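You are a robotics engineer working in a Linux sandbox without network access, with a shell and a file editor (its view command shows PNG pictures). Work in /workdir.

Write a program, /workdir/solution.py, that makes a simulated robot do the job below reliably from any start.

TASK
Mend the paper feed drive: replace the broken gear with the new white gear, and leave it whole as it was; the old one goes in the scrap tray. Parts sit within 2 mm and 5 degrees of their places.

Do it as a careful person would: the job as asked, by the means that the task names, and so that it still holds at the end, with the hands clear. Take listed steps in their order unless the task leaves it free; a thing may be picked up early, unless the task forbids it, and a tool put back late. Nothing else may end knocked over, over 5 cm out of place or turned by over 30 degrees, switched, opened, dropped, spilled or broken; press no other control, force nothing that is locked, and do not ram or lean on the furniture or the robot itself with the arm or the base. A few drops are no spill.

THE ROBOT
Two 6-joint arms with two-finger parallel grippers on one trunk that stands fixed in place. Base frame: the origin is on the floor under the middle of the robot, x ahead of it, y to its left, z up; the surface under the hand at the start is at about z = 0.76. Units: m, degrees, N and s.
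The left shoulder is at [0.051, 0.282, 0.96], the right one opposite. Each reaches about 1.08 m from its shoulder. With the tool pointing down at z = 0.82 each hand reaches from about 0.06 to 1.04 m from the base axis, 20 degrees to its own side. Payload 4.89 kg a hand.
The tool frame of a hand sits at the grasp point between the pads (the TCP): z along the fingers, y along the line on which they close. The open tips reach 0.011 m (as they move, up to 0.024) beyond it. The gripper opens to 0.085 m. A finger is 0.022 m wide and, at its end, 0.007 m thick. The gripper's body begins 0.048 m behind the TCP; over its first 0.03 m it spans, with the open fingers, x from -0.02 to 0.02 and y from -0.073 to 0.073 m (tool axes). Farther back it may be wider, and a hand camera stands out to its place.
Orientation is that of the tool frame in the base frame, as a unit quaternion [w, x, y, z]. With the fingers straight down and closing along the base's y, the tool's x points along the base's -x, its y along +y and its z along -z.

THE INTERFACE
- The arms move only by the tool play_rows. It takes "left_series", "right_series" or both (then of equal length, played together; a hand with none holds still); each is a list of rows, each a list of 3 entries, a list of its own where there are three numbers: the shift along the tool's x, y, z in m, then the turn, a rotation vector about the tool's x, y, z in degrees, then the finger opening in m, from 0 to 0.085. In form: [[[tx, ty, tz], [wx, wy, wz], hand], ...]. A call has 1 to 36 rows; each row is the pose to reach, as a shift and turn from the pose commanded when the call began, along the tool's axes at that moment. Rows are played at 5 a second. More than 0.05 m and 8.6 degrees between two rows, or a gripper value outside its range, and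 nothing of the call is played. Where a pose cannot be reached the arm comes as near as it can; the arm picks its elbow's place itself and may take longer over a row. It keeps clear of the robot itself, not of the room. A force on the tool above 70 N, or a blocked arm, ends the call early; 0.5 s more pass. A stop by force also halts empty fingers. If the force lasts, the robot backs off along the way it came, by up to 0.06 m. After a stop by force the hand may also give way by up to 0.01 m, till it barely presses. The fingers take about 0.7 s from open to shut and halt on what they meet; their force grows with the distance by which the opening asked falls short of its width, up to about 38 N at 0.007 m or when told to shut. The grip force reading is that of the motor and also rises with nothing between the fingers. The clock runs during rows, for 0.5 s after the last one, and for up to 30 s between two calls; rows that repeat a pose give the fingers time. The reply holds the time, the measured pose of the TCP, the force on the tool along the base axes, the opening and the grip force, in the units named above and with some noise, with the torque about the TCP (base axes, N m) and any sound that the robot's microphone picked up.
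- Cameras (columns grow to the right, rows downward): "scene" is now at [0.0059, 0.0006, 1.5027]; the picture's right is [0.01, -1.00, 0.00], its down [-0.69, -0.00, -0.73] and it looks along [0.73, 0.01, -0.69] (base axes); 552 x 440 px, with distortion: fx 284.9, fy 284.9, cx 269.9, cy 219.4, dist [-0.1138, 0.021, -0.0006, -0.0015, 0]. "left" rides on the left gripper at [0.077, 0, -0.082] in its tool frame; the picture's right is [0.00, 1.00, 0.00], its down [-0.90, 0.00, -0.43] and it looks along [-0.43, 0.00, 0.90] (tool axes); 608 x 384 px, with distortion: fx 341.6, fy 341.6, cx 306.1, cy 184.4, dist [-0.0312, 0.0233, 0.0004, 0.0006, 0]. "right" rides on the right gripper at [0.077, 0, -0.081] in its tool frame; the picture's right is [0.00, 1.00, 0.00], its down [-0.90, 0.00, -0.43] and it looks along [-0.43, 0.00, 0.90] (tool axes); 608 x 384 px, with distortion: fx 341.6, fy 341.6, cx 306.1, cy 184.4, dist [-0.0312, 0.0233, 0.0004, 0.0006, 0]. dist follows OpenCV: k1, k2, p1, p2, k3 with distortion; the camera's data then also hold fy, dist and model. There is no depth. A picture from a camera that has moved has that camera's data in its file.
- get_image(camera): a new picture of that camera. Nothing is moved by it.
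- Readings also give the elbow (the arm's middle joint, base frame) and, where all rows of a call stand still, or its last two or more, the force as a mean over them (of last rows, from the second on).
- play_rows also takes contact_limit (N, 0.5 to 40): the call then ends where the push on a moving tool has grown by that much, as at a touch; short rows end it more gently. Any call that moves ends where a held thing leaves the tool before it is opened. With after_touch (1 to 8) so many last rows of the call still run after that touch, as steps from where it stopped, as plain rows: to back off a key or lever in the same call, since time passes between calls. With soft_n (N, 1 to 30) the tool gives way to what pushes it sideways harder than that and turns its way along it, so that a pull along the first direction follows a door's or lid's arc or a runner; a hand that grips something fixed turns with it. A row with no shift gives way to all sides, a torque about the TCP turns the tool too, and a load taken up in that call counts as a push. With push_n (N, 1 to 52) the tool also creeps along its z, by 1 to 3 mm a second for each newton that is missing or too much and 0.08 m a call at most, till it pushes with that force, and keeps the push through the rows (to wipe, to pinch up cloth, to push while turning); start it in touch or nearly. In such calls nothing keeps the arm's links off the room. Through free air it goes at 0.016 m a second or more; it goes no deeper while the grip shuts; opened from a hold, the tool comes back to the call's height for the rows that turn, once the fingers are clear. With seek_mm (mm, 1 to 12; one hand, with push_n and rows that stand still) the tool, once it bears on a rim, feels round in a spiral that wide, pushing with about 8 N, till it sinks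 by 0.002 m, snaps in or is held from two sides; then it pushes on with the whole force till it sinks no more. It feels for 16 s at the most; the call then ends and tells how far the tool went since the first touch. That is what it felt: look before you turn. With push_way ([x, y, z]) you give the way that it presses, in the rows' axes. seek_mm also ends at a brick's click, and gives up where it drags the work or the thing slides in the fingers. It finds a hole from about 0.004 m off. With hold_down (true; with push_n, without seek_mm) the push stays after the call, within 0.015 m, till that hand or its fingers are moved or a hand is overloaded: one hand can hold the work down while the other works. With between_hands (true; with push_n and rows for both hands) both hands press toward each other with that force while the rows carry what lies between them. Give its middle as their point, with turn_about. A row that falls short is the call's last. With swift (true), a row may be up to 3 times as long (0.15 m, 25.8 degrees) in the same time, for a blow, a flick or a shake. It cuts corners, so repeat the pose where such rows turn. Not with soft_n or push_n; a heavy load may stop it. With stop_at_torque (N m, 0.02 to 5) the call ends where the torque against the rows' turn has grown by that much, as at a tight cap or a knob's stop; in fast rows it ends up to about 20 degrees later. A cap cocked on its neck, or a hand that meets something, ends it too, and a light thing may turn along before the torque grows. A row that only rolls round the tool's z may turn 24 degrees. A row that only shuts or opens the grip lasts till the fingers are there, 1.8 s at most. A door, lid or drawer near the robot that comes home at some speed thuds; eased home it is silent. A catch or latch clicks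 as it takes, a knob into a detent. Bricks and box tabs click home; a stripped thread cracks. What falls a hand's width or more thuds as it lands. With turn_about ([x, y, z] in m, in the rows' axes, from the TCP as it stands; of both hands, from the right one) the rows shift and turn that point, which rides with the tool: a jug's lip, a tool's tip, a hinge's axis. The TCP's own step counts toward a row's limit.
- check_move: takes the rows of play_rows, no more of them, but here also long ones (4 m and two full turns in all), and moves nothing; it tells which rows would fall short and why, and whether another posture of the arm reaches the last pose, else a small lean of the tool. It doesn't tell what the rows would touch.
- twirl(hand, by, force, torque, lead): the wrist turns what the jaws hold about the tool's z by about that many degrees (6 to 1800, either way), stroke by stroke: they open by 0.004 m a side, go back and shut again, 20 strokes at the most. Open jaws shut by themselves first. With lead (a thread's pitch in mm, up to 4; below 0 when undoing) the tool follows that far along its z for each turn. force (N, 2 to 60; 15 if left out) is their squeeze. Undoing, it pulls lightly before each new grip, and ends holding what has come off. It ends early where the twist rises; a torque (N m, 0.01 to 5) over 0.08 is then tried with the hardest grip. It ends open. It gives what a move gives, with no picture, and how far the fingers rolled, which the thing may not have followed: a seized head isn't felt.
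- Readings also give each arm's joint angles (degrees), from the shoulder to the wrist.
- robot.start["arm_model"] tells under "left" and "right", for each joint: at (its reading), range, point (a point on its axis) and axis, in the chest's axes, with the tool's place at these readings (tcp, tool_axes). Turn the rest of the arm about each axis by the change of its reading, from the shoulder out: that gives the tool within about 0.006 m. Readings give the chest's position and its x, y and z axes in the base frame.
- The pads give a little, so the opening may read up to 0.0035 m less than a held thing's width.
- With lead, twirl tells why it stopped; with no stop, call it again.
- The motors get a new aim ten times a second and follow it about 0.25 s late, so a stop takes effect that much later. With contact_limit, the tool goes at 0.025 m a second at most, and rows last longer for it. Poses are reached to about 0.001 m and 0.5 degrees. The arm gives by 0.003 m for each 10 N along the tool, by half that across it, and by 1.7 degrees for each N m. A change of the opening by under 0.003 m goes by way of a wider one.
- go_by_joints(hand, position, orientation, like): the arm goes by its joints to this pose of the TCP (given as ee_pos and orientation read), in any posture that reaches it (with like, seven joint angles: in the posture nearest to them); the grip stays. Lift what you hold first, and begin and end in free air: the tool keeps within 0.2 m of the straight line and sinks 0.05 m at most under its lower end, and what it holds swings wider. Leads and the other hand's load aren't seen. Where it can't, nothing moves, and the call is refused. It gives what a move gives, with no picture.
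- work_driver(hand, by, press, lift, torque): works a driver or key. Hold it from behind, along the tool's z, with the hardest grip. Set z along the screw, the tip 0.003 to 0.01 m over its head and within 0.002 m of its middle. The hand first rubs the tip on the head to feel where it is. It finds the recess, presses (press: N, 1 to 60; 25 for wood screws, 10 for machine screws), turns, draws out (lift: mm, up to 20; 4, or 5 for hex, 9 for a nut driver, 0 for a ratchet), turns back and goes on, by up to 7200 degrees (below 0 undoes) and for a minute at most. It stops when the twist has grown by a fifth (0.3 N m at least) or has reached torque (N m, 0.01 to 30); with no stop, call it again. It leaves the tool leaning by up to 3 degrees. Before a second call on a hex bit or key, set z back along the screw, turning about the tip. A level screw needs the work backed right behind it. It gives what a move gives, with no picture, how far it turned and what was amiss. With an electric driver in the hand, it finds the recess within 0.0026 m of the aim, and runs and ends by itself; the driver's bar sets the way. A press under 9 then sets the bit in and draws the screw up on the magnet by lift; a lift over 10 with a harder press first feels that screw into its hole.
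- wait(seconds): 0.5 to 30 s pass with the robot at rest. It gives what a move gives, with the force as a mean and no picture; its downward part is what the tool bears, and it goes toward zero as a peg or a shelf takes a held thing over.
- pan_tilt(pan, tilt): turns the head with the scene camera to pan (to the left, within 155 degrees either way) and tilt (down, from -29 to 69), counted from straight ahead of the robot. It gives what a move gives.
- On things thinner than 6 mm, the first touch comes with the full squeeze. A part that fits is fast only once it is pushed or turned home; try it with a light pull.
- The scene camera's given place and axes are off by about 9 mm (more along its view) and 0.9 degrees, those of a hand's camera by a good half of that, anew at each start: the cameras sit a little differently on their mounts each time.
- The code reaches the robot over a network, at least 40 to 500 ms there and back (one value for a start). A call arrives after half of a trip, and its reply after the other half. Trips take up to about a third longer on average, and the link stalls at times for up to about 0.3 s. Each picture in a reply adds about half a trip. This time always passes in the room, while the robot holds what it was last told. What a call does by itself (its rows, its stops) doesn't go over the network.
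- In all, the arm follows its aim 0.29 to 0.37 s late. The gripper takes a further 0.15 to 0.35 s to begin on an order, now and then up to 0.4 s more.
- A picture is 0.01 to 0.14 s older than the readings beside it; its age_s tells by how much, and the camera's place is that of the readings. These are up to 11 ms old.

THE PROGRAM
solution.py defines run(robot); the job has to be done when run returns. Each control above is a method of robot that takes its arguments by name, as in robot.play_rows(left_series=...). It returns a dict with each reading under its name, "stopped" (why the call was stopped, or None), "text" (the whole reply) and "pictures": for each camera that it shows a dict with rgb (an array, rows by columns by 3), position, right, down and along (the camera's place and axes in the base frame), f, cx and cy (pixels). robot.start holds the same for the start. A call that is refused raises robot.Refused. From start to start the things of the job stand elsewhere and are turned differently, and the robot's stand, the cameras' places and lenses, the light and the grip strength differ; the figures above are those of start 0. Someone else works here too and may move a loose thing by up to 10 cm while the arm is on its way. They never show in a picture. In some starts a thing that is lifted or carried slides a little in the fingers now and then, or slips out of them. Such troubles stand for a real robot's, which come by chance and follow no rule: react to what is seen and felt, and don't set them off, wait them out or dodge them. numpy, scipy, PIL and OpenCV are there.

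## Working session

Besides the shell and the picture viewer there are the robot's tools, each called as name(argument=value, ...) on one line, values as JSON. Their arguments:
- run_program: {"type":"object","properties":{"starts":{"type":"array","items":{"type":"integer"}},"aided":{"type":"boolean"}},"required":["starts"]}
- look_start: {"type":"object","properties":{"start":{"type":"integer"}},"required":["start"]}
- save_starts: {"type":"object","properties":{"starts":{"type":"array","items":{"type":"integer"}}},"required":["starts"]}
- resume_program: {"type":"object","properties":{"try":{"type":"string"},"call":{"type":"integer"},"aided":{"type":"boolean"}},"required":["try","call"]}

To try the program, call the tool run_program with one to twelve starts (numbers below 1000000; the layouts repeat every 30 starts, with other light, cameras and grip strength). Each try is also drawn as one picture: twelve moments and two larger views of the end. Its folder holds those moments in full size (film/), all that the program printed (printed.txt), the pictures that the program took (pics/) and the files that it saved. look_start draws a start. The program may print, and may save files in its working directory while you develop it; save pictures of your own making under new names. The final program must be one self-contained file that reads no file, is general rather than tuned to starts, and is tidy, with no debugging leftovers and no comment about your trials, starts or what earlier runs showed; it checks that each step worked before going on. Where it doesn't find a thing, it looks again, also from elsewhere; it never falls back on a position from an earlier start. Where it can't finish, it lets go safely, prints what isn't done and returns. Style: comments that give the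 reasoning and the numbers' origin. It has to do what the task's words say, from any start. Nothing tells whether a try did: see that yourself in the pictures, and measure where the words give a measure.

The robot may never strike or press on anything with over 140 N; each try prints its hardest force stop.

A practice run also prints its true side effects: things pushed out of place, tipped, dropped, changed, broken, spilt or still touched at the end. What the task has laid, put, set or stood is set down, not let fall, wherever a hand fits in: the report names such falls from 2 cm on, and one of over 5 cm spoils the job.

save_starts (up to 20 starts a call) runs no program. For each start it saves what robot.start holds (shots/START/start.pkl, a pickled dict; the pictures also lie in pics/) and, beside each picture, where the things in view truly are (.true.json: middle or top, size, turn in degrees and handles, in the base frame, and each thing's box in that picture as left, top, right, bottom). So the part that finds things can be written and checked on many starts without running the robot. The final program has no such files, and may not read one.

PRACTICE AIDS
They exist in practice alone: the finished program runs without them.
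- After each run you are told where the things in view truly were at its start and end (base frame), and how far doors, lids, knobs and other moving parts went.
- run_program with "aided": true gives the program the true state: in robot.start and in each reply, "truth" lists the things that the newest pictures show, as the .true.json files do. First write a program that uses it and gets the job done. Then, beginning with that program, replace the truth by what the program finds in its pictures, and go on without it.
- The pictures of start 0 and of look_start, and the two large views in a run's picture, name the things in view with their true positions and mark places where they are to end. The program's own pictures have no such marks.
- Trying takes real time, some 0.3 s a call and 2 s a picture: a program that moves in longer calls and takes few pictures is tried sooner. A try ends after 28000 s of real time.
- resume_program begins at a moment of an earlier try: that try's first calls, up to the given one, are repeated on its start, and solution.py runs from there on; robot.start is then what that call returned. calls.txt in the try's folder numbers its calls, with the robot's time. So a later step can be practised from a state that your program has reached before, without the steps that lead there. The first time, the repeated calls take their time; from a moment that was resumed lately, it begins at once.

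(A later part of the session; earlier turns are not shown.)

```bash
cd /workdir && cat s3_arm.py && cat s9_debug.py && cat s9_drop.py && cat build.sh
```

```text
# ---------------------------------------------------------------- the arms

class Setback(Exception):
    """A step did not go as planned; the transfer goes on from a fresh look."""


class Stuck(Exception):
    """Nothing more can be tried."""


def rise(points, columns, beside, over):
    """How far the points must rise to be `over` above all columns that are nearer than `beside` (all in mm)."""
    x, y, yaw, half_x, half_y, radius, top = columns.T
    dx, dy = points[:, :1] - x, points[:, 1:2] - y
    gap = np.hypot(np.maximum(np.abs(dx * np.cos(yaw) + dy * np.sin(yaw)) - half_x, 0),
                   np.maximum(np.abs(dy * np.cos(yaw) - dx * np.sin(yaw)) - half_y, 0)) - radius
    return np.max((top - points[:, 2:]) / MM + over, where=gap < beside * MM, initial=0)


def between(start, goal, step):
    """Poses on the straight way, at most `step` mm and 7 degrees apart. The heading never passes 180."""
    a, b = (np.r_[pose.p, heading_of(pose), lean_of(pose), roll_of(pose)] for pose in (start, goal))
    count = int(max(np.linalg.norm((b - a)[:3]) / MM / step, np.linalg.norm((b - a)[3:]) / 7)) + 1
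    return [Pose(each[:3], downward(*each[3:])) for each in np.linspace(a, b, count + 1)[1:]]


class Arm:
    """One arm. `aim` is the pose last commanded and `pose` the one measured; widths are in mm."""

    def __init__(self, robot, side):
        self.robot, self.side, self.sign = robot, side, 1 if side == "left" else -1
        self.note(robot.start)
        self.aim, self.opening = self.pose, 85
        self.mount, self.cast = np.zeros(6), colour_cast(robot.start["pictures"][side]["rgb"])
        # The part held, its pose in the tool frame, the opening that frees it, and how often it failed to seat.
        self.load, self.in_hand, self.release, self.misses = None, None, 85, 0
        self.heard = ""

    def note(self, reply):
        w, x, y, z = reply[self.side + "_orientation"]
        self.pose = Pose(reply[self.side + "_ee_pos"], Rotation.from_quat([x, y, z, w]).as_matrix())
        self.width, self.pull = reply[self.side + "_grip_width"] / MM, -reply[self.side + "_ft_force"][2]

    def reaches(self, tool, slack=0):
        """From the arm model: upper arm and forearm span 817 mm, of which 14 less `slack` are kept in hand.

        The wrist's joints lie 0.242 m behind the TCP, 0.133 m beside the arm's plane and 0.1 m apart;
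        the first of them must stay 0.1 m above the table."""
        wrist = tool.p - 0.242 * tool.R[:, 2] - (0.06, 0.42 * self.sign, 0.96)
        bearing = np.arctan2(wrist[1], wrist[0]) + self.sign * np.arcsin(min(1, 0.133 / np.hypot(*wrist[:2])))
        out = np.array([np.cos(bearing), np.sin(bearing), 0])
        joint = wrist - 0.1 * unit(np.cross(tool.R[:, 2], np.cross(UP, out)))
        return (np.hypot(joint @ out, joint[2]) / MM < 817 - 14 + slack and abs(heading_of(tool)) < 137 + slack
                and 0.96 + joint[2] > TABLE_Z + 0.1 - slack * MM)

    def points(self, opening):
        """The hand, on its way from its present width to `opening`, and its load, in the tool frame."""
        if self.load:
            return np.vstack([hand_points(self.width, self.width), self.in_hand(self.load.outline)])
        return hand_points(min(self.width, opening), max(self.width, opening))

    def height_over(self, tool):
        return (self.pose.p[2] - tool.p[2]) / MM

    def look(self):
        return View(self.robot.get_image(camera=self.side)["pictures"][self.side], self.width, self.mount, self.cast)

    def play(self, poses, **options):
        """One call of play_rows. Returns whether all of it was played."""
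        steps = [self.aim.step_to(pose) for pose in poses]
        rows = [[(step[:3] * MM).tolist(), step[3:].tolist(), self.opening * MM] for step in steps]
        reply = self.robot.play_rows(**{self.side + "_series": rows}, **options)
        self.note(reply)
        self.heard += "".join(line for line in reply["text"].splitlines() if line.startswith("heard"))
        done = not reply["stopped"] and "out of reach" not in reply["text"]
        self.aim = poses[-1] if done and "push_n" not in options else self.pose
        if self.load:
            part, part.pose = self.load, self.pose * self.in_hand
            if self.width < part.width - 5 or "left the tool" in reply["text"]:
                self.load, part.lost = None, True
                raise Setback(f"the {part.name} slipped out of the fingers")
        return done

    def move(self, *goals, step=30, rest=1, **options):
        """Through the goals in rows of `step` mm, then `rest` rows to settle. Returns whether it got there."""
        goals = [self.aim, *goals]
        poses = [pose for start, goal in zip(goals, goals[1:]) for pose in between(start, goal, step)]
        poses += goals[-1:] * rest
        return all(self.play(poses[i:i + 36], **options) for i in range(0, len(poses), 36))

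    def align(self, tolerance):
        """The joints stick and slip by a millimetre or two: take most of what is left as the aim's error."""
        goal = self.aim
        for _ in range(3):
            if self.pose.near(goal, tolerance, 0.7):
                break
            self.aim = goal.nudged(0.7 * goal.step_to(self.pose))
            self.move(goal, step=2)

    def spread(self, opening):
        self.opening = opening
        self.move(rest=3)

# ================================================================ development only
import builtins, pickle, time, traceback
np.set_printoptions(suppress=True, linewidth=220, precision=1, floatmode='fixed')
LOG=[]; TRUTH={}; STATE=dict(n=0,job=None,calls=0)
NAMES={'cover':'clear gear cover','blue gear':'blue gear','broken gear':'broken gear','white gear':'white gear','peg board':'gear peg board','scrap tray':'scrap tray'}
def dbg(*a):
    with open('debug.txt','a') as f: builtins.print(*a,file=f)
def print(*a):
    dbg('##',*a)
    if not a[0].startswith('Done'): builtins.print(*a)
def true_err(name,pose):
    t=TRUTH.get(NAMES.get(name))
    if not t or not pose: return ''
    h={'cover':18,'blue gear':13.5,'broken gear':11,'white gear':11}.get(name,0)
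    e=(pose((0,0,h*MM))-t['centre'])/MM
    return 'err %s true tilt %s yaw %s'%(e if h else e[:2],t['tilt'],t['yaw']+90)
def ps(p): return 'None' if not p else '%s yaw %.1f tilt %.1f'%(p.p/MM,p.yaw,p.tilt)
class Spy:
    def __init__(s,robot): s.r=robot; s.start=robot.start; s.Refused=robot.Refused
    def play_rows(s,**k):
        STATE['calls']+=1; r=s.r.play_rows(**k); STATE['reply']=r; return r
    def get_image(s,camera):
        STATE['calls']+=1; r=s.r.get_image(camera=camera); STATE['n']+=1
        for t in r.get('truth') or []:
            if 'centre' in t: TRUTH[t['name']]=t
        job=STATE['job']; arm=job.arm
        LOG.append(dict(n=STATE['n'],side=camera,w=arm.width,mount=arm.mount,cast=arm.cast,pic={k:v for k,v in r['pictures'][camera].items() if k!='rgb'},truth=r.get('truth'),
            by=[f.name for f in traceback.extract_stack()[-7:-2]],
            poses={t.name:(t.pose.p,t.pose.R) for t in job.parts+job.supports if t.pose},after={}))
        return r
def wrap_method(cls,name,after):
    f=getattr(cls,name)
    def g(self,*a,**k):
        t=time.process_time(); r=f(self,*a,**k); after(self,r,time.process_time()-t,*a,**k); return r
    setattr(cls,name,g)
def _play(arm,r,t,poses,**o):
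    R=STATE['reply']
    extra=[l[:70] for l in R['text'].split('\n') if not l.startswith(('left_','right_','chest','head','time_s','left joints','right joints'))]
    dbg('   ',STATE['calls'],arm.side[0],traceback.extract_stack()[-5].name,traceback.extract_stack()[-6].name,'t%.0f'%R['time_s'],len(poses),arm.pose.p/MM,'h%.0f'%heading_of(arm.pose),'e',(arm.pose.p-poses[-1].p)/MM,'F',np.array(R[arm.side+'_ft_force']),'w%.1f'%arm.width,*extra)
wrap_method(Arm,'play',_play)
def _measure(kind):
    def f(self,r,t,*a):
        pose,share=r
        if LOG and pose: LOG[-1]['after'][self.name]=(pose.p,pose.R,share)
        dbg('  pic',STATE['n'],kind,self.name,ps(pose),'share %.2f'%share,'step',self.pose.step_to(pose) if pose else '',true_err(self.name,pose),'%.1fs'%t)
    return f
for c in (Gear,Cover):
    for k in ('standing','placed','held','identify'):
        if hasattr(c,k): wrap_method(c,k,_measure(k))
    if hasattr(c,'glimpses'): wrap_method(c,'glimpses',lambda s,r,t,*a:dbg('  pic',STATE['n'],'glimpses',s.name,[(g.p/MM).round().tolist() for g in r],TRUTH.get(NAMES[s.name],{}).get('centre'),'%.1fs'%t))
for c in (Board,Tray): wrap_method(c,'refine',lambda s,r,t,*a:dbg('  pic',STATE['n'],'refine',s.name,ps(r),s.pose.step_to(r) if r else '',true_err(s.name,r)))
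wrap_method(Support,'spot',lambda s,r,t,*a:dbg('  spot',s.name,'%.2f'%r[1],ps(r[0]),true_err(s.name,r[0])))
wrap_method(Drive,'calibrate',lambda s,r,t,v:dbg('  CAL',len(v),r[0],ps(r[1]),'share %.2f'%r[2],'%.1fs'%t))
wrap_method(Job,'plan',lambda s,r,t,part,*a:dbg('PLAN',part.name,'none' if not r else (r[0].side,'h%.0f'%heading_of(part.pose*r[1]),type(a[0]).__name__,'lean%.0f'%lean_of(part.pose*r[1]),'rho%.0f'%lean_of(r[1]),r[1].p/MM,r[2]),'%.1fs'%t))
wrap_method(Job,'__init__',lambda s,r,t,*a:STATE.update(job=s))
_run=run
def run(robot):
    try: _run(Spy(robot))
    finally: pickle.dump(LOG,open('log.pkl','wb'))
def _run(robot):
    job=Job(robot); job.survey()
    rng=np.random.default_rng(int(abs(job.board.pose.p[0])*1e6))
    for k,(part,goal) in enumerate(job.steps()):
        if k==0: job.bring(part,goal); continue
        if k==4: continue
        try:
            if k==5:
                arm=job.arm
            job.take(part,goal,0); arm=job.arm
            seat=job.seat_for(arm,goal,arm.in_hand.inv(),hand_points(part.width,arm.release),job.columns(part),heading_of(arm.aim),4)[1]
            end=(goal.support.pose*seat*arm.in_hand.inv()).raised(HOVER)
            way=between(arm.aim,end,20); f=rng.uniform(0,1)
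            job.travel(way[int(f*(len(way)-1))])
            arm.load=None; arm.opening=85; last=part.pose
            d=unit((end.p-arm.aim.p)*(1,1,0))
            arm.move(Pose(arm.aim.p+d*0.05*rng.uniform(0,1)+UP*0.005,arm.aim.R),step=15,rest=6)
            part.lost=True
            job.look_at(np.array([*last.p[:2],TABLE_Z]),0.36); LOG[-1]['tag']='far '+part.name
            t=TRUTH[NAMES[part.name]]; dbg('DROP',part.name,ps(last),t)
            c=np.array(t['centre'])+rng.normal(0,0.006,3)
            if c[2]>0.74:
                for i in range(len(job.look_at(c,0.16 if k<5 else 0.2,(0,-70)))): LOG[-1-i]['tag']='close '+part.name
        except (Setback,Stuck) as e:
            dbg('FAIL',e)
            if job.arm.load: job.let_go()
#!/bin/bash
cd /workdir; cat s1_core.py s2_things.py > vis2.py; cat s1_core.py s2_things.py s3_arm.py s4_job.py > final.py
cat final.py "$@" > solution.py; python3 -c "import solution"
```

```bash
cd /workdir && cat s4_job.py
```

```text
# ---------------------------------------------------------------- the job

HOVER = 44  # mm above a seat: 14 over the tallest shaft, and near enough to make out the teeth
SURE = 0.5  # share of its edges that a part must show; wrong fits stay below that
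# Table points to look at, the likeliest first: together they cover all that the arms reach.
LOOKOUTS = [(0.8, 0.3), (0.82, 0), (0.8, -0.3), (0.9, 0.1), (0.9, -0.1), (0.65, 0.15), (0.65, -0.15),
            (0.8, 0.5), (0.8, -0.5)]


class Goal(namedtuple("Goal", "support seats leeway pin push click", defaults=[0, 4, ""])):
    """Where a part is to go: any of the `seats`, given as (cost, pose in the support's frame).

    `leeway` is how far it may be off: sideways and in height (mm), and in tilt (degrees); `pin` is the
    height of the shaft or posts that it slides down, `push` the force and `click` the sound that seat it."""

    def holds(self, pose):
        gaps = [(self.support.pose * seat).inv() * pose for _, seat in self.seats]
        return any(np.all(np.abs([np.hypot(*gap.p[:2]) / MM, gap.p[2] / MM, gap.tilt]) < self.leeway) for gap in gaps)

    def grip_cost(self, part, grip):
        """A push through a slanting or off-centre grip would swing the part in the fingers."""
        if self.pin and (abs(lean_of(grip)) > 36 or np.hypot(*grip(UP * 0.02)[:2]) > 30 * MM):
            return np.inf
        return 0

    def seats_for(self, part, grip):
        return self.seats


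class Stand(Goal):
    """Bare table. It takes a part in nearly any grip, so here grips are changed and parts turned over."""

    def grip_cost(self, part, grip):
        return np.inf if part.rest(grip) is None else abs(part.rest(grip)) / 3

    def seats_for(self, part, grip):
        """As near to upright as the grip allows; the hand leans to the side, where it has most room."""
        tilted = Pose(R=turn(-grip.R[:, 1], part.rest(grip)))
        points = tilted(part.outline)
        tilted.p -= (*points.mean(0)[:2], points[:, 2].min())
        ways = [flat(0, 0, 0, heading - heading_of(tilted * grip)) * tilted for heading in (90, -90)]
        return [(cost, seat * way) for cost, seat in self.seats for way in ways]


def spun(cost, seat, extra=0):
    """A gear's seat at every turn; any but the given one costs `extra`."""
    return [(cost + extra * (spin != 0), seat * flat(0, 0, 0, spin)) for spin in Gear.spins]


def backed(tool):
    return tool.nudged((0, 0, -HOVER, 0, 0, 0))


class Job:
    def __init__(self, robot):
        self.arms = [Arm(robot, "left"), Arm(robot, "right")]
        self.arm = self.arms[1]
        self.supports = self.drive, self.board, self.tray = Drive(), Board(), Tray()
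        self.parts = self.cover, self.blue, self.broken, self.white = (
            Cover(), Gear("blue gear", BLUE, 56, 13.2, 18, 27),
            Gear("broken gear", BEIGE, 50, 6.8, 11.7, 22), Gear("white gear", WHITE, 50, 6.8, 11.7, 22))
        self.overviews = []

    # ------------------------------------------------------------ getting about

    def columns(self, without=None, floor=0):
        """All that is known to stand on the table, which counts as `floor` mm higher than it is."""
        things = [*self.supports, *(part for part in self.parts if part is not without and not part.lost)]
        columns = np.array([column(Pose(UP * TABLE_Z), 2000, 2000, 0, floor)]
                           + [each for thing in things if thing.pose for each in thing.columns()])
        # A lost part may lie on top of anything.
        columns[1:, -1] += 45 * MM * any(part.lost for part in self.parts)
        return columns

    def travel(self, goal, opening=85):
        """To the goal, over whatever is in the way. A load goes low and slowly, so that a fall is short."""
        arm = self.arm
        step, floor = (20, 32) if arm.load else (40, 70)
        way, points = [arm.aim] + between(arm.aim, goal, step), arm.points(opening)
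        columns = self.columns(arm.load, floor)
        needs = np.array([rise(pose(points), columns, 15, 14) for pose in way])
        along = np.array([np.hypot(*(pose.p - arm.aim.p)[:2]) / MM for pose in way])
        lifts = np.max(needs - np.abs(along[:, None] - along), axis=1)
        arm.opening = 0 if arm.load else opening
        if not arm.move(*map(Pose.raised, way, lifts), goal, step=1.2 * step, rest=2):
            raise Setback(f"the {arm.side} arm did not get through")

    def park(self):
        self.travel(Pose((0.5, 0.5 * self.arm.sign, 1.08), downward(0)))

    def use(self, arm):
        """Only one arm is over the table at a time."""
        if arm is not self.arm:
            self.park()
            self.arm = arm

    def viewpoint(self, arm, point, distance, heading):
        """A pose from which the arm's camera looks at the point, with the least lean; None if there is none."""
        columns = self.columns(arm.load, (point[2] - TABLE_Z) / MM + 30)
        for lean in range(0, 45, 5):
            R = downward(heading * arm.sign, lean)
            tool = Pose(point - R @ CAMERA(UP * distance), R)
            tool = tool.raised(rise(tool(arm.points(85)), columns, 25, 20))
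            if arm.reaches(tool):
                return tool
        return None

    def views(self, arm, point, distance, headings):
        """Views of the point from those headings that the arm can reach."""
        views = []
        for tool in filter(None, [self.viewpoint(arm, point, distance, heading) for heading in headings]):
            self.use(arm)
            self.travel(tool)
            views.append(arm.look())
        return views

    def look_at(self, point, distance, headings=(0,)):
        """The same, by the arm that reaches more of them."""
        arms = [self.arm] + [arm for arm in self.arms if arm is not self.arm and not self.arm.load]
        arm = max(arms, key=lambda arm: sum(bool(self.viewpoint(arm, point, distance, each)) for each in headings))
        return self.views(arm, point, distance, headings)

    def look_around(self, near):
        """One view after another: round the pose `near` first, then all over the table."""
        for point in ([near.p[:2]] if near else []) + LOOKOUTS:
            yield from self.look_at(np.array([*point, TABLE_Z]), 0.36)

    # ------------------------------------------------------------ finding things

    def survey(self):
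        """Find drive, board and tray; the drive's parts are at their seats, the white gear on a peg."""
        for arm, points in zip(self.arms, (LOOKOUTS[:2], LOOKOUTS[2:3])):
            views = [view for point in points for view in self.views(arm, np.array([*point, TABLE_Z]), 0.5, [0])]
            if not self.drive.pose:
                self.locate(self.drive, views)
                for part, seat in ((self.cover, Pose()), (self.blue, Drive.LAST), (self.broken, Drive.MIDDLE)):
                    part.pose = self.drive.pose * seat
            self.calibrate(arm)
            for view in views:
                view.remount(arm.mount)
            self.overviews += views
        self.locate(self.tray, self.overviews)
        view = self.locate(self.board, self.overviews)
        whiteness, pegs = view.coloured(WHITE), [self.board.pose * peg for peg in Board.PEGS]
        self.white.pose = max(pegs, key=lambda peg: view.sample(view.project(peg(circle(12, 12))), whiteness).sum())

    def locate(self, support, views=()):
        """Find a support, in the views at hand or in new ones; a doubtful find gets a closer look."""
        def spot(views):
            return best([(None, 0, None)] + [(*support.spot(view), view) for view in views])

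        more = self.look_around(support.pose)
        while views is not None:
            pose, score, view = spot(views)
            if 0.4 < score < support.sure:
                pose, score, view = spot(self.look_at(pose.p, 0.28))
            if score >= support.sure:
                self.shift(support, pose)
                return view
            views = next(([view] for view in more), None)
        raise Stuck(f"the {support.name} is not to be seen")

    def shift(self, support, pose):
        """Take a support's new pose, turned as little as its symmetry allows; what stands on it goes along."""
        if support.pose:
            turned = pose.yaw - support.pose.yaw
            pose = pose * flat(0, 0, 0, wrap(turned, support.symmetry) - turned)
            for part in self.parts:
                if part.pose and part is not self.arm.load and support.bears(part):
                    part.pose = pose * support.pose.inv() * part.pose
        support.pose = pose

    def calibrate(self, arm):
        """The camera's stated place is some 5 mm off, too much for a 4 mm shaft; the drive serves as a gauge."""
        for headings in ((0, -45, -90, -125), (-110, -70, -25, 20, 60)):
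            views = self.views(arm, self.drive.pose.p, 0.19, headings)
            if len(views) > 1:
                mount, pose, share = self.drive.calibrate(views)
                if share > 0.6:
                    arm.mount = mount
                    self.shift(self.drive, pose)
                    return
        raise Stuck(f"the {arm.side} camera cannot make out the drive")

    def find(self, part):
        """Look for a part that is not where it was: each thing like it gets a close look from three sides."""
        others = [other.pose for other in self.parts if other is not part]
        for view in self.look_around(part.pose):
            for guess in part.glimpses(view):
                views = self.look_at(guess.p, part.distance, (50, 0, -70))
                pose, share = part.identify(views, guess) if views else (None, 0)
                if share > SURE and not any(pose.near(other, 4, 181) for other in others):
                    part.pose, part.lost = pose, False
                    return
        raise Stuck(f"the {part.name} is not to be seen")

    # ------------------------------------------------------------ planning

    def bare_table(self, part):
        """The goal of standing free on the table, near the drive, with room for the fingers."""
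        columns, seats = self.columns(part), []
        patch = lattice(np.linspace(-55, 55, 12), np.linspace(-75, 75, 16), 1)
        masks = [view.coloured(TEAL) for view in self.overviews]
        for x, y in ((x, y) for x in range(-210, 1, 15) for y in range(-345, 346, 15)):
            seat = flat(x, y, -Drive.level)
            points = (self.drive.pose * seat)(patch)
            if not rise(points, columns, 4, 0):
                bare = np.max([view.sample(view.project(points), mask) for view, mask in zip(self.overviews, masks)], 0)
                if bare.mean() > 0.92:
                    seats.append((np.hypot(x, y) / 50 + 2 * bool(rise(points, columns, 18, 0)), seat))
        return Stand(self.drive, sorted(seats, key=lambda seat: seat[0])[:60], (30, 12, 10))

    def seat_for(self, arm, part, goal, grip, opening, columns, heading, slack=0):
        """The cheapest of the goal's seats for a part in this grip, and its cost; turning the wrist costs."""
        choices, points = [], hand_points(part.width, opening)
        for cost, seat in goal.seats_for(part, grip):
            tool = goal.support.pose * seat * grip
            choices.append((cost + abs(heading_of(tool) - heading) / 45 + self.strain(arm, tool), tool, seat))
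        for cost, tool, seat in sorted(choices, key=lambda choice: choice[0]):
            if self.fits(arm, tool, points, columns, slack):
                return cost, seat
        return np.inf, None

    @staticmethod
    def strain(arm, tool):
        """A hand works best with its camera to its own side: that leaves it the most reach over the drive."""
        return abs(heading_of(tool) + 90 * arm.sign) / 90

    @staticmethod
    def fits(arm, tool, points, columns, slack=0):
        """Can the arm work at this pose without touching anything, and leave it both upward and backward?"""
        return (workable(lean_of(tool))
                and all(arm.reaches(pose, slack) for pose in (tool, tool.raised(HOVER), backed(tool)))
                and not rise(tool(points), columns, 1.5 - slack / 2, 1 - slack))

    def plan(self, part, goal, whim, slack):
        """The cheapest (arm, grip, opening) that suits both ends, or None. `whim` adds chance to the costs."""
        columns, plan, least = self.columns(part), None, np.inf
        grips = [(cost + goal.grip_cost(part, grip), grip, opening) for cost, grip, opening in part.grips()]
        choices = [(cost + 6 * (arm is not self.arm) + self.strain(arm, part.pose * grip) + whim * RANDOM.random(),
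                    arm, grip, opening) for cost, grip, opening in grips for arm in self.arms]
        for cost, arm, grip, opening in sorted(choices, key=lambda choice: choice[0]):
            if cost + min((seat[0] for seat in goal.seats), default=np.inf) >= least:
                break
            tool = part.pose * grip
            if self.fits(arm, tool, hand_points(part.width, opening), columns, slack):
                cost += self.seat_for(arm, part, goal, grip, opening, columns, heading_of(tool))[0]
                if cost < least:
                    plan, least = (arm, grip, opening), cost
        return plan

    # ------------------------------------------------------------ handling

    def bring(self, part, goal):
        """Take the part to the goal and see it there, whatever goes amiss on the way."""
        set_down = False
        for attempt in range(16):
            try:
                if part.lost:
                    self.find(part)
                if set_down and goal.holds(part.pose):
                    return
                set_down = False
                if not self.arm.load:
                    self.take(part, goal, whim=attempt // 2)
                set_down = self.put(part, goal)
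            except Setback as setback:
                print(f"Going on from a fresh look: {setback}.")
            except Stuck:
                if part.lost or self.arm.load or goal.click or not goal.holds(part.pose):
                    raise
                return  # It fell where it was to go, and cannot be gripped again.
        raise Stuck(f"the {part.name} would not go to its place")

    def take(self, part, goal, whim):
        """Where no grip suits the goal too, one will do for the table; the last resort is a tight one."""
        plan = None
        for slack in (0, 2):
            plan = plan or self.plan(part, goal, whim, slack) or self.plan(part, self.bare_table(part), whim, slack)
        if not plan:
            raise Stuck(f"there is no way to grip the {part.name}")
        arm, grip, opening = plan
        self.use(arm)
        self.travel(backed(part.pose * grip), opening)
        arm.align(3)
        expected = part.pose
        self.sight(part, part.standing)
        if part.lost or not part.pose.near(expected, 5, 5):
            raise Setback(f"the {part.name} has moved")
        tool = part.pose * grip
        if arm.move(backed(tool), tool, step=5, contact_limit=10):
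            arm.align(1.4)
            arm.spread(0)
        if abs(arm.width - part.width) > 3 or arm.opening:
            arm.spread(opening)
            arm.move(backed(arm.aim), step=8)
            part.lost = True
            raise Setback(f"the fingers did not get round the {part.name}")
        # The pads draw it to their middle. The first 12 mm are slow: the cover unsnaps, a gear leaves its mesh.
        arm.load, arm.release, arm.misses = part, opening, 0
        arm.in_hand = Pose(arm.pose.inv()(part.pose.p) * (1, 0, 1), grip.R.T)
        if not (arm.move(arm.aim.raised(12), step=3, rest=0) and arm.move(arm.aim.raised(HOVER - 12), step=8)):
            self.let_go()
            raise Setback(f"the {part.name} would not come up")

    def sight(self, part, measure):
        pose, share = measure(self.arm.look())
        part.pose, part.lost = (pose, False) if share > SURE else (part.pose, True)

    def check_grip(self):
        """See whether the load has slid in the fingers. Returns the view.

        A small difference is as likely to be the picture's error as the grip's, so it counts half."""
        arm, view = self.arm, self.arm.look()
        pose, share = arm.load.held(view)
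        if share > SURE:
            step = arm.load.pose.step_to(pose)
            arm.in_hand = arm.in_hand.nudged(step / 2 if pose.near(arm.load.pose, 2.5, 2.5) else step)
            arm.load.pose = arm.pose * arm.in_hand
        return view

    def put(self, part, goal):
        """Set the load down at the goal or, if this grip will not do, on the table. Returns whether at the goal."""
        arm, wanted = self.arm, goal
        seat = arm.misses < 2 and self.seat_for_load(goal)
        if not seat:
            goal = self.bare_table(part)
            seat = self.seat_for_load(goal)
        if not seat:
            raise Stuck(f"there is nowhere to set the {part.name} down")
        self.travel((goal.support.pose * seat * arm.in_hand.inv()).raised(HOVER))
        arm.align(3)
        view = self.check_grip()
        for gear in self.parts[1:]:
            view.hide(gear.pose(gear.outline))
        pose = goal.support.refine(view)
        if not pose:
            self.locate(goal.support)
            raise Setback(f"the {goal.support.name} has moved")
        self.shift(goal.support, pose)
        place = goal.support.pose * seat
        if not self.lower(place, goal):
            arm.misses += 1
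            arm.move(arm.aim.raised(HOVER - (part.pose.p[2] - place.p[2]) / MM), step=5)
            raise Setback(f"the {part.name} did not go home")
        self.let_go()
        if goal.click:
            part.pose = place
        else:
            self.sight(part, part.placed)
        if part.pose.tilt < 2.5 and abs(part.pose.p[2] - place.p[2]) < 2 * MM:
            part.pose = flat(*part.pose.p / MM, part.pose.yaw).at_height_of(place)
        return goal is wanted

    def seat_for_load(self, goal):
        """The slack keeps a grip that is a little off its plan from ruling out the planned seat."""
        arm, part, grip = self.arm, self.arm.load, self.arm.in_hand.inv()
        if goal.grip_cost(part, grip) == np.inf:
            return None
        return self.seat_for(arm, part, goal, grip, arm.release, self.columns(part), heading_of(arm.aim), 5)[1]

    def lower(self, place, goal):
        """Down by touch. Returns whether the load can be let go of there.

        What stops on top of its shaft or posts is felt into place, in a 4 mm spiral. A gear that is half
        way down its shaft slides the rest by itself, should the finger tips meet the plate first."""
        arm, part = self.arm, self.arm.load
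        tool, arm.heard = place * arm.in_hand.inv(), ""
        free = arm.move(tool.at_height_of(arm.aim), tool.raised(goal.pin + 5), step=4, rest=2, contact_limit=5)
        if free:
            arm.align(1 if goal.pin else 3)
            free = arm.move(tool.raised(goal.pin - 14), step=1.5, contact_limit=goal.push)
        if not goal.pin:
            return abs(arm.height_over(tool)) < goal.leeway[1]
        if not free and arm.height_over(tool) > goal.pin - 4:
            arm.move(rest=3, push_n=10, seek_mm=4, push_way=(-arm.aim.R[2]).tolist())
        if arm.height_over(tool) > 1 or goal.click not in arm.heard:
            arm.move(arm.aim.at_height_of(tool).raised(-goal.push / 2), step=3, contact_limit=1.5 * goal.push)
        if goal.click:
            return goal.click in arm.heard or self.holds_fast()
        if abs(arm.height_over(tool)) > 2:
            self.check_grip()
        return goal.holds(part.pose.at_height_of(place)) and part.pose.p[2] - place.p[2] < goal.pin / 2 * MM

    def holds_fast(self):
        """A light pull: what has snapped in does not come along."""
        arm, seated = self.arm, self.arm.pose
        for _ in range(20):
            if arm.pull > 3 or arm.height_over(seated) > 2:
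                break
            arm.move(arm.aim.raised(0.6), rest=2)
        return arm.pull > 3

    def let_go(self):
        arm, self.arm.load = self.arm, None
        arm.spread(arm.release)
        arm.move(backed(arm.aim), step=8, rest=2)

    # ------------------------------------------------------------ the repair

    def steps(self):
        """Each step as (part, goal); a goal is worked out only when its turn has come."""
        drive, exact = self.drive, (3, 2.5, 4)
        yield self.cover, self.bare_table(self.cover)
        pegs = [peg for peg in Board.PEGS if not (self.board.pose * peg).near(self.white.pose, 30, 181)]
        costs = [np.linalg.norm((self.board.pose * peg).p - drive.pose.p) / 0.1 for peg in pegs]
        yield self.blue, Goal(self.board, sum(map(spun, costs, pegs), []), (5, 3, 5), 10, 6)
        yield self.broken, Goal(self.tray, spun(0, Pose()) + spun(0, OVER.raised(22)), (50, 25, 181))
        yield self.white, Goal(drive, spun(0, Drive.MIDDLE), exact, 24.5, 6)
        yield self.blue, Goal(drive, spun(0, Drive.LAST, extra=4), exact, 30, 6)
        yield self.cover, Goal(drive, [(0, Pose())], exact, 7, 15, "snap")

    def withdraw(self):
        """Hands clear. A part still in the fingers is set down first: on bare table, else right below."""
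        part = self.arm.load
        try:
            if part:
                self.put(part, self.bare_table(part))
        except (Setback, Stuck):
            if self.arm.load:
                self.arm.move(self.arm.aim.raised((TABLE_Z - part.pose.p[2]) / MM - 12), step=3, contact_limit=4)
                self.let_go()
        self.park()


def run(robot):
    job = Job(robot)
    to_do = ["take the cover off", "take the blue gear off", "scrap the broken gear",
             "fit the white gear", "refit the blue gear", "refit the cover"]
    try:
        job.survey()
        for part, goal in job.steps():
            job.bring(part, goal)
            print(f"Done: {to_do.pop(0)}.")
    except (Setback, Stuck, robot.Refused) as trouble:
        print(f"Stopping, because {trouble}. Not done: {', '.join(to_do)}.")
    try:
        job.withdraw()
    except (Setback, robot.Refused) as trouble:
        print(f"The hand is not clear of the bench, because {trouble}.")
```

```bash
cd /workdir && ./build.sh s9_debug.py
```

```text
(no output)
```

run_program(starts=[39,43,44,0,1,2], aided=true)

```text
start 39: the program ran to its end; ended at 243 s after 108 calls; force stops 0; side effects: none; picture: runs/023_start39/film.png
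truly, at the start (base frame, m): black gear middle [0.84, 0.043, 0.81], turned -90.0 degrees; white gear middle [0.75, 0.242, 0.777], turned -104.0 degrees; blue gear middle [0.84, -0.012, 0.816], turned -90.0 degrees; clear gear cover middle [0.84, 0.02, 0.82], turned -90.0 degrees; broken gear middle [0.84, 0.016, 0.814], turned -90.0 degrees; scrap tray top [0.728, 0.047, 0.767], turned 120.0 degrees; gear peg board middle [0.797, 0.27, 0.768], turned -104.0 degrees
truly, at the end (base frame, m): black gear middle [0.84, 0.043, 0.81], turned -90.0 degrees; white gear middle [0.84, 0.016, 0.814], turned -105.0 degrees; blue gear middle [0.84, -0.012, 0.817], turned -89.0 degrees; clear gear cover middle [0.84, 0.02, 0.82], turned -90.0 degrees; broken gear middle [0.727, 0.046, 0.778], turned -90.0 degrees; scrap tray top [0.728, 0.047, 0.767], turned 120.0 degrees

start 43: the program ran to its end; ended at 243 s after 112 calls; force stops 0; side effects: none; picture: runs/023_start43/film.png
truly, at the start (base frame, m): black gear middle [0.84, 0.143, 0.81], turned -90.0 degrees; white gear middle [0.714, 0.325, 0.777], turned -115.0 degrees; blue gear middle [0.84, 0.088, 0.816], turned -90.0 degrees; clear gear cover middle [0.84, 0.12, 0.82], turned -90.0 degrees; broken gear middle [0.84, 0.116, 0.814], turned -90.0 degrees; scrap tray top [0.736, -0.062, 0.764], turned -68.0 degrees; scrap tray middle [0.736, -0.062, 0.772], turned -68.0 degrees; gear peg board middle [0.765, 0.343, 0.768], turned -115.0 degrees
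truly, at the end (base frame, m): black gear middle [0.84, 0.143, 0.81], turned -90.0 degrees; white gear middle [0.84, 0.116, 0.814], turned -119.0 degrees; blue gear middle [0.84, 0.088, 0.816], turned -90.0 degrees; clear gear cover middle [0.84, 0.12, 0.82], turned -90.0 degrees; broken gear middle [0.738, -0.062, 0.775], turned -93.0 degrees; scrap tray top [0.736, -0.062, 0.764], turned -68.0 degrees; gear peg board middle [0.762, 0.344, 0.768], turned -113.0 degrees

start 44: the program ran to its end; ended at 255 s after 102 calls; force stops 0; side effects: none; picture: runs/023_start44/film.png
truly, at the start (base frame, m): black gear middle [0.89, -0.057, 0.81], turned -90.0 degrees; white gear middle [0.749, 0.11, 0.777], turned -117.0 degrees; blue gear middle [0.89, -0.112, 0.816], turned -90.0 degrees; clear gear cover middle [0.89, -0.08, 0.82], turned -90.0 degrees; broken gear middle [0.89, -0.084, 0.814], turned -90.0 degrees; scrap tray top [0.814, -0.284, 0.764], turned -59.0 degrees
truly, at the end (base frame, m): black gear middle [0.89, -0.057, 0.81], turned -90.0 degrees; white gear middle [0.89, -0.083, 0.814], turned -121.0 degrees; blue gear middle [0.89, -0.112, 0.816], turned -90.0 degrees; clear gear cover middle [0.89, -0.08, 0.82], turned -90.0 degrees; broken gear middle [0.812, -0.285, 0.775], turned -78.0 degrees; scrap tray top [0.814, -0.284, 0.764], turned -59.0 degrees

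start 0: the program ran to its end; ended at 246 s after 108 calls; force stops 0; side effects: none; picture: runs/023_start0/film.png
truly, at the start (base frame, m): black gear middle [0.79, 0.043, 0.81], turned -90.0 degrees; white gear middle [0.672, 0.172, 0.777], turned -71.0 degrees; blue gear middle [0.79, -0.012, 0.816], turned -90.0 degrees; clear gear cover middle [0.79, 0.02, 0.82], turned -90.0 degrees; broken gear middle [0.79, 0.016, 0.814], turned -90.0 degrees; scrap tray top [0.721, -0.245, 0.764], turned -92.0 degrees; scrap tray middle [0.721, -0.245, 0.772], turned -92.0 degrees; gear peg board middle [0.695, 0.22, 0.768], turned -71.0 degrees
truly, at the end (base frame, m): black gear middle [0.79, 0.043, 0.81], turned -90.0 degrees; white gear middle [0.79, 0.016, 0.814], turned -76.0 degrees; blue gear middle [0.79, -0.012, 0.816], turned -90.0 degrees; clear gear cover middle [0.79, 0.02, 0.82], turned -90.0 degrees; broken gear middle [0.718, -0.245, 0.775], turned -92.0 degrees; scrap tray top [0.721, -0.245, 0.764], turned -92.0 degrees

start 1: the program ran to its end; ended at 263 s after 122 calls; force stops 0; side effects: none; picture: runs/023_start1/film.png
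truly, at the start (base frame, m): black gear middle [0.74, 0.143, 0.81], turned -90.0 degrees; white gear middle [0.669, 0.334, 0.777], turned -68.0 degrees; blue gear middle [0.74, 0.088, 0.816], turned -90.0 degrees; clear gear cover middle [0.74, 0.12, 0.82], turned -90.0 degrees; broken gear middle [0.74, 0.116, 0.814], turned -90.0 degrees; scrap tray top [0.647, -0.141, 0.764], turned -112.0 degrees; scrap tray middle [0.647, -0.141, 0.772], turned -112.0 degrees; gear peg board middle [0.69, 0.383, 0.768], turned -68.0 degrees; leaflet middle [0.934, 0.281, 0.893], turned -92.0 degrees; printer module middle [0.858, -0.219, 0.779], turned 88.0 degrees; small module board middle [0.877, -0.219, 0.786], turned 88.0 degrees
truly, at the end (base frame, m): black gear middle [0.74, 0.143, 0.81], turned -90.0 degrees; white gear middle [0.74, 0.116, 0.814], turned -61.0 degrees; blue gear middle [0.74, 0.087, 0.816], turned -91.0 degrees; clear gear cover middle [0.74, 0.12, 0.82], turned -90.0 degrees; broken gear middle [0.647, -0.139, 0.775], turned -97.0 degrees; scrap tray top [0.647, -0.141, 0.764], turned -112.0 degrees; gear peg board middle [0.688, 0.384, 0.768], turned -68.0 degrees

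start 2: the program ran to its end; ended at 238 s after 111 calls; force stops 0; side effects: none; picture: runs/023_start2/film.png
truly, at the start (base frame, m): black gear middle [0.84, -0.007, 0.81], turned -90.0 degrees; white gear middle [0.74, 0.186, 0.777], turned -78.0 degrees; blue gear middle [0.84, -0.062, 0.816], turned -90.0 degrees; clear gear cover middle [0.84, -0.03, 0.82], turned -90.0 degrees; broken gear middle [0.84, -0.034, 0.814], turned -90.0 degrees; scrap tray top [0.786, -0.324, 0.764], turned -109.0 degrees; gear peg board middle [0.769, 0.231, 0.768], turned -78.0 degrees; scrap tray middle [0.786, -0.324, 0.772], turned -109.0 degrees
truly, at the end (base frame, m): black gear middle [0.84, -0.007, 0.81], turned -90.0 degrees; white gear middle [0.84, -0.033, 0.814], turned -75.0 degrees; blue gear middle [0.84, -0.062, 0.816], turned -90.0 degrees; clear gear cover middle [0.84, -0.03, 0.82], turned -90.0 degrees; broken gear middle [0.787, -0.322, 0.775], turned -95.0 degrees; scrap tray top [0.786, -0.324, 0.764], turned -109.0 degrees
```

```bash
cd /workdir && cp final.py old/safe_023.py && for s in 39 43 44 0 1 2; do echo "== $s"; grep -E "^(##|PLAN)" runs/023_start$s/debug.txt | grep -v "## Done"; done
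```

```text
== 39
PLAN cover ('right', 'h90', 'Stand', 'lean-0', 'rho0', array([-0.0, -0.0, 25.5]), 67) 0.1s
PLAN blue gear ('left', 'h-90', 'Goal', 'lean0', 'rho0', array([-0.0,  0.0, 23.2]), 56.800000000000004) 1.5s
PLAN broken gear ('left', 'h-90', 'Goal', 'lean0', 'rho0', array([-0.0,  0.0, 23.9]), 52.0) 0.2s
PLAN white gear ('left', 'h-89', 'Goal', 'lean0', 'rho0', array([ 0.0,  0.0, 23.9]), 52.0) 0.2s
PLAN blue gear ('left', 'h-89', 'Goal', 'lean0', 'rho0', array([-0.0,  0.0, 23.2]), 56.800000000000004) 0.3s
PLAN cover ('right', 'h90', 'Goal', 'lean0', 'rho0', array([-0.0, -0.0, 25.5]), 67) 0.1s
== 43
PLAN cover ('right', 'h90', 'Stand', 'lean25', 'rho25', array([-0.0, -1.5, 25.2]), 67) 0.1s
PLAN blue gear ('left', 'h-90', 'Goal', 'lean0', 'rho0', array([-0.0,  0.0, 23.2]), 56.800000000000004) 0.8s
PLAN broken gear ('left', 'h-90', 'Goal', 'lean0', 'rho0', array([-0.0,  0.0, 23.9]), 52.0) 0.1s
PLAN white gear ('left', 'h-85', 'Goal', 'lean0', 'rho0', array([-0.0, -0.0, 23.9]), 52.0) 0.2s
PLAN blue gear ('left', 'h-85', 'Goal', 'lean0', 'rho0', array([-0.0,  0.0, 23.2]), 56.800000000000004) 0.3s
PLAN cover ('left', 'h-90', 'Goal', 'lean0', 'rho0', array([-0.0,  0.0, 25.5]), 67) 0.1s
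== 44
PLAN cover ('right', 'h90', 'Stand', 'lean-0', 'rho0', array([-0.0, -0.0, 25.5]), 67) 0.1s
PLAN blue gear ('right', 'h90', 'Goal', 'lean-0', 'rho0', array([-0.0, -0.0, 23.2]), 56.800000000000004) 0.3s
PLAN broken gear ('right', 'h90', 'Goal', 'lean-0', 'rho0', array([-0.0, -0.0, 23.9]), 52.0) 0.1s
PLAN white gear ('right', 'h93', 'Goal', 'lean0', 'rho0', array([ 0.0, -0.0, 23.9]), 52.0) 0.2s
PLAN blue gear ('right', 'h93', 'Goal', 'lean5', 'rho5', array([-0.0, -1.0, 26.9]), 56.800000000000004) 0.3s
PLAN cover ('right', 'h90', 'Goal', 'lean0', 'rho0', array([-0.0, -0.0, 25.5]), 67) 0.1s
== 0
PLAN cover ('right', 'h90', 'Stand', 'lean-0', 'rho0', array([-0.0, -0.0, 25.5]), 67) 0.1s
PLAN blue gear ('right', 'h90', 'Goal', 'lean-0', 'rho0', array([-0.0, -0.0, 23.2]), 56.800000000000004) 0.3s
PLAN broken gear ('right', 'h90', 'Goal', 'lean-0', 'rho0', array([-0.0, -0.0, 23.9]), 52.0) 0.2s
PLAN white gear ('right', 'h94', 'Goal', 'lean0', 'rho0', array([-0.0, -0.0, 23.9]), 52.0) 0.2s
PLAN blue gear ('right', 'h94', 'Goal', 'lean0', 'rho0', array([-0.0, -0.0, 23.2]), 56.800000000000004) 0.2s
PLAN cover ('right', 'h90', 'Goal', 'lean0', 'rho0', array([-0.0, -0.0, 25.5]), 67) 0.1s
== 1
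PLAN cover ('right', 'h90', 'Stand', 'lean0', 'rho0', array([-0.0, -0.0, 25.5]), 67) 0.1s
PLAN blue gear ('left', 'h-90', 'Goal', 'lean-0', 'rho0', array([-0.0,  0.0, 23.2]), 56.800000000000004) 1.7s
PLAN broken gear ('left', 'h-90', 'Goal', 'lean-0', 'rho0', array([-0.0,  0.0, 23.9]), 52.0) 0.1s
PLAN white gear ('left', 'h-97', 'Goal', 'lean0', 'rho0', array([-0.0,  0.0, 23.9]), 52.0) 0.2s
PLAN blue gear ('left', 'h-97', 'Goal', 'lean0', 'rho0', array([-0.0,  0.0, 23.2]), 56.800000000000004) 0.3s
PLAN cover ('left', 'h-90', 'Goal', 'lean0', 'rho0', array([-0.0,  0.0, 25.5]), 67) 0.1s
== 2
PLAN cover ('right', 'h90', 'Stand', 'lean-0', 'rho0', array([-0.0, -0.0, 25.5]), 67) 0.1s
PLAN blue gear ('right', 'h90', 'Goal', 'lean15', 'rho15', array([-0.0, -2.9, 26.6]), 56.800000000000004) 1.1s
PLAN broken gear ('right', 'h90', 'Goal', 'lean-0', 'rho0', array([-0.0, -0.0, 23.9]), 52.0) 0.2s
PLAN white gear ('right', 'h87', 'Goal', 'lean5', 'rho5', array([-1.4,  0.4, 26.2]), 52.0) 0.2s
PLAN blue gear ('right', 'h87', 'Goal', 'lean15', 'rho15', array([-0.0, -2.9, 26.6]), 56.800000000000004) 0.4s
PLAN cover ('right', 'h90', 'Goal', 'lean0', 'rho0', array([-0.0, -0.0, 25.5]), 67) 0.1s
```

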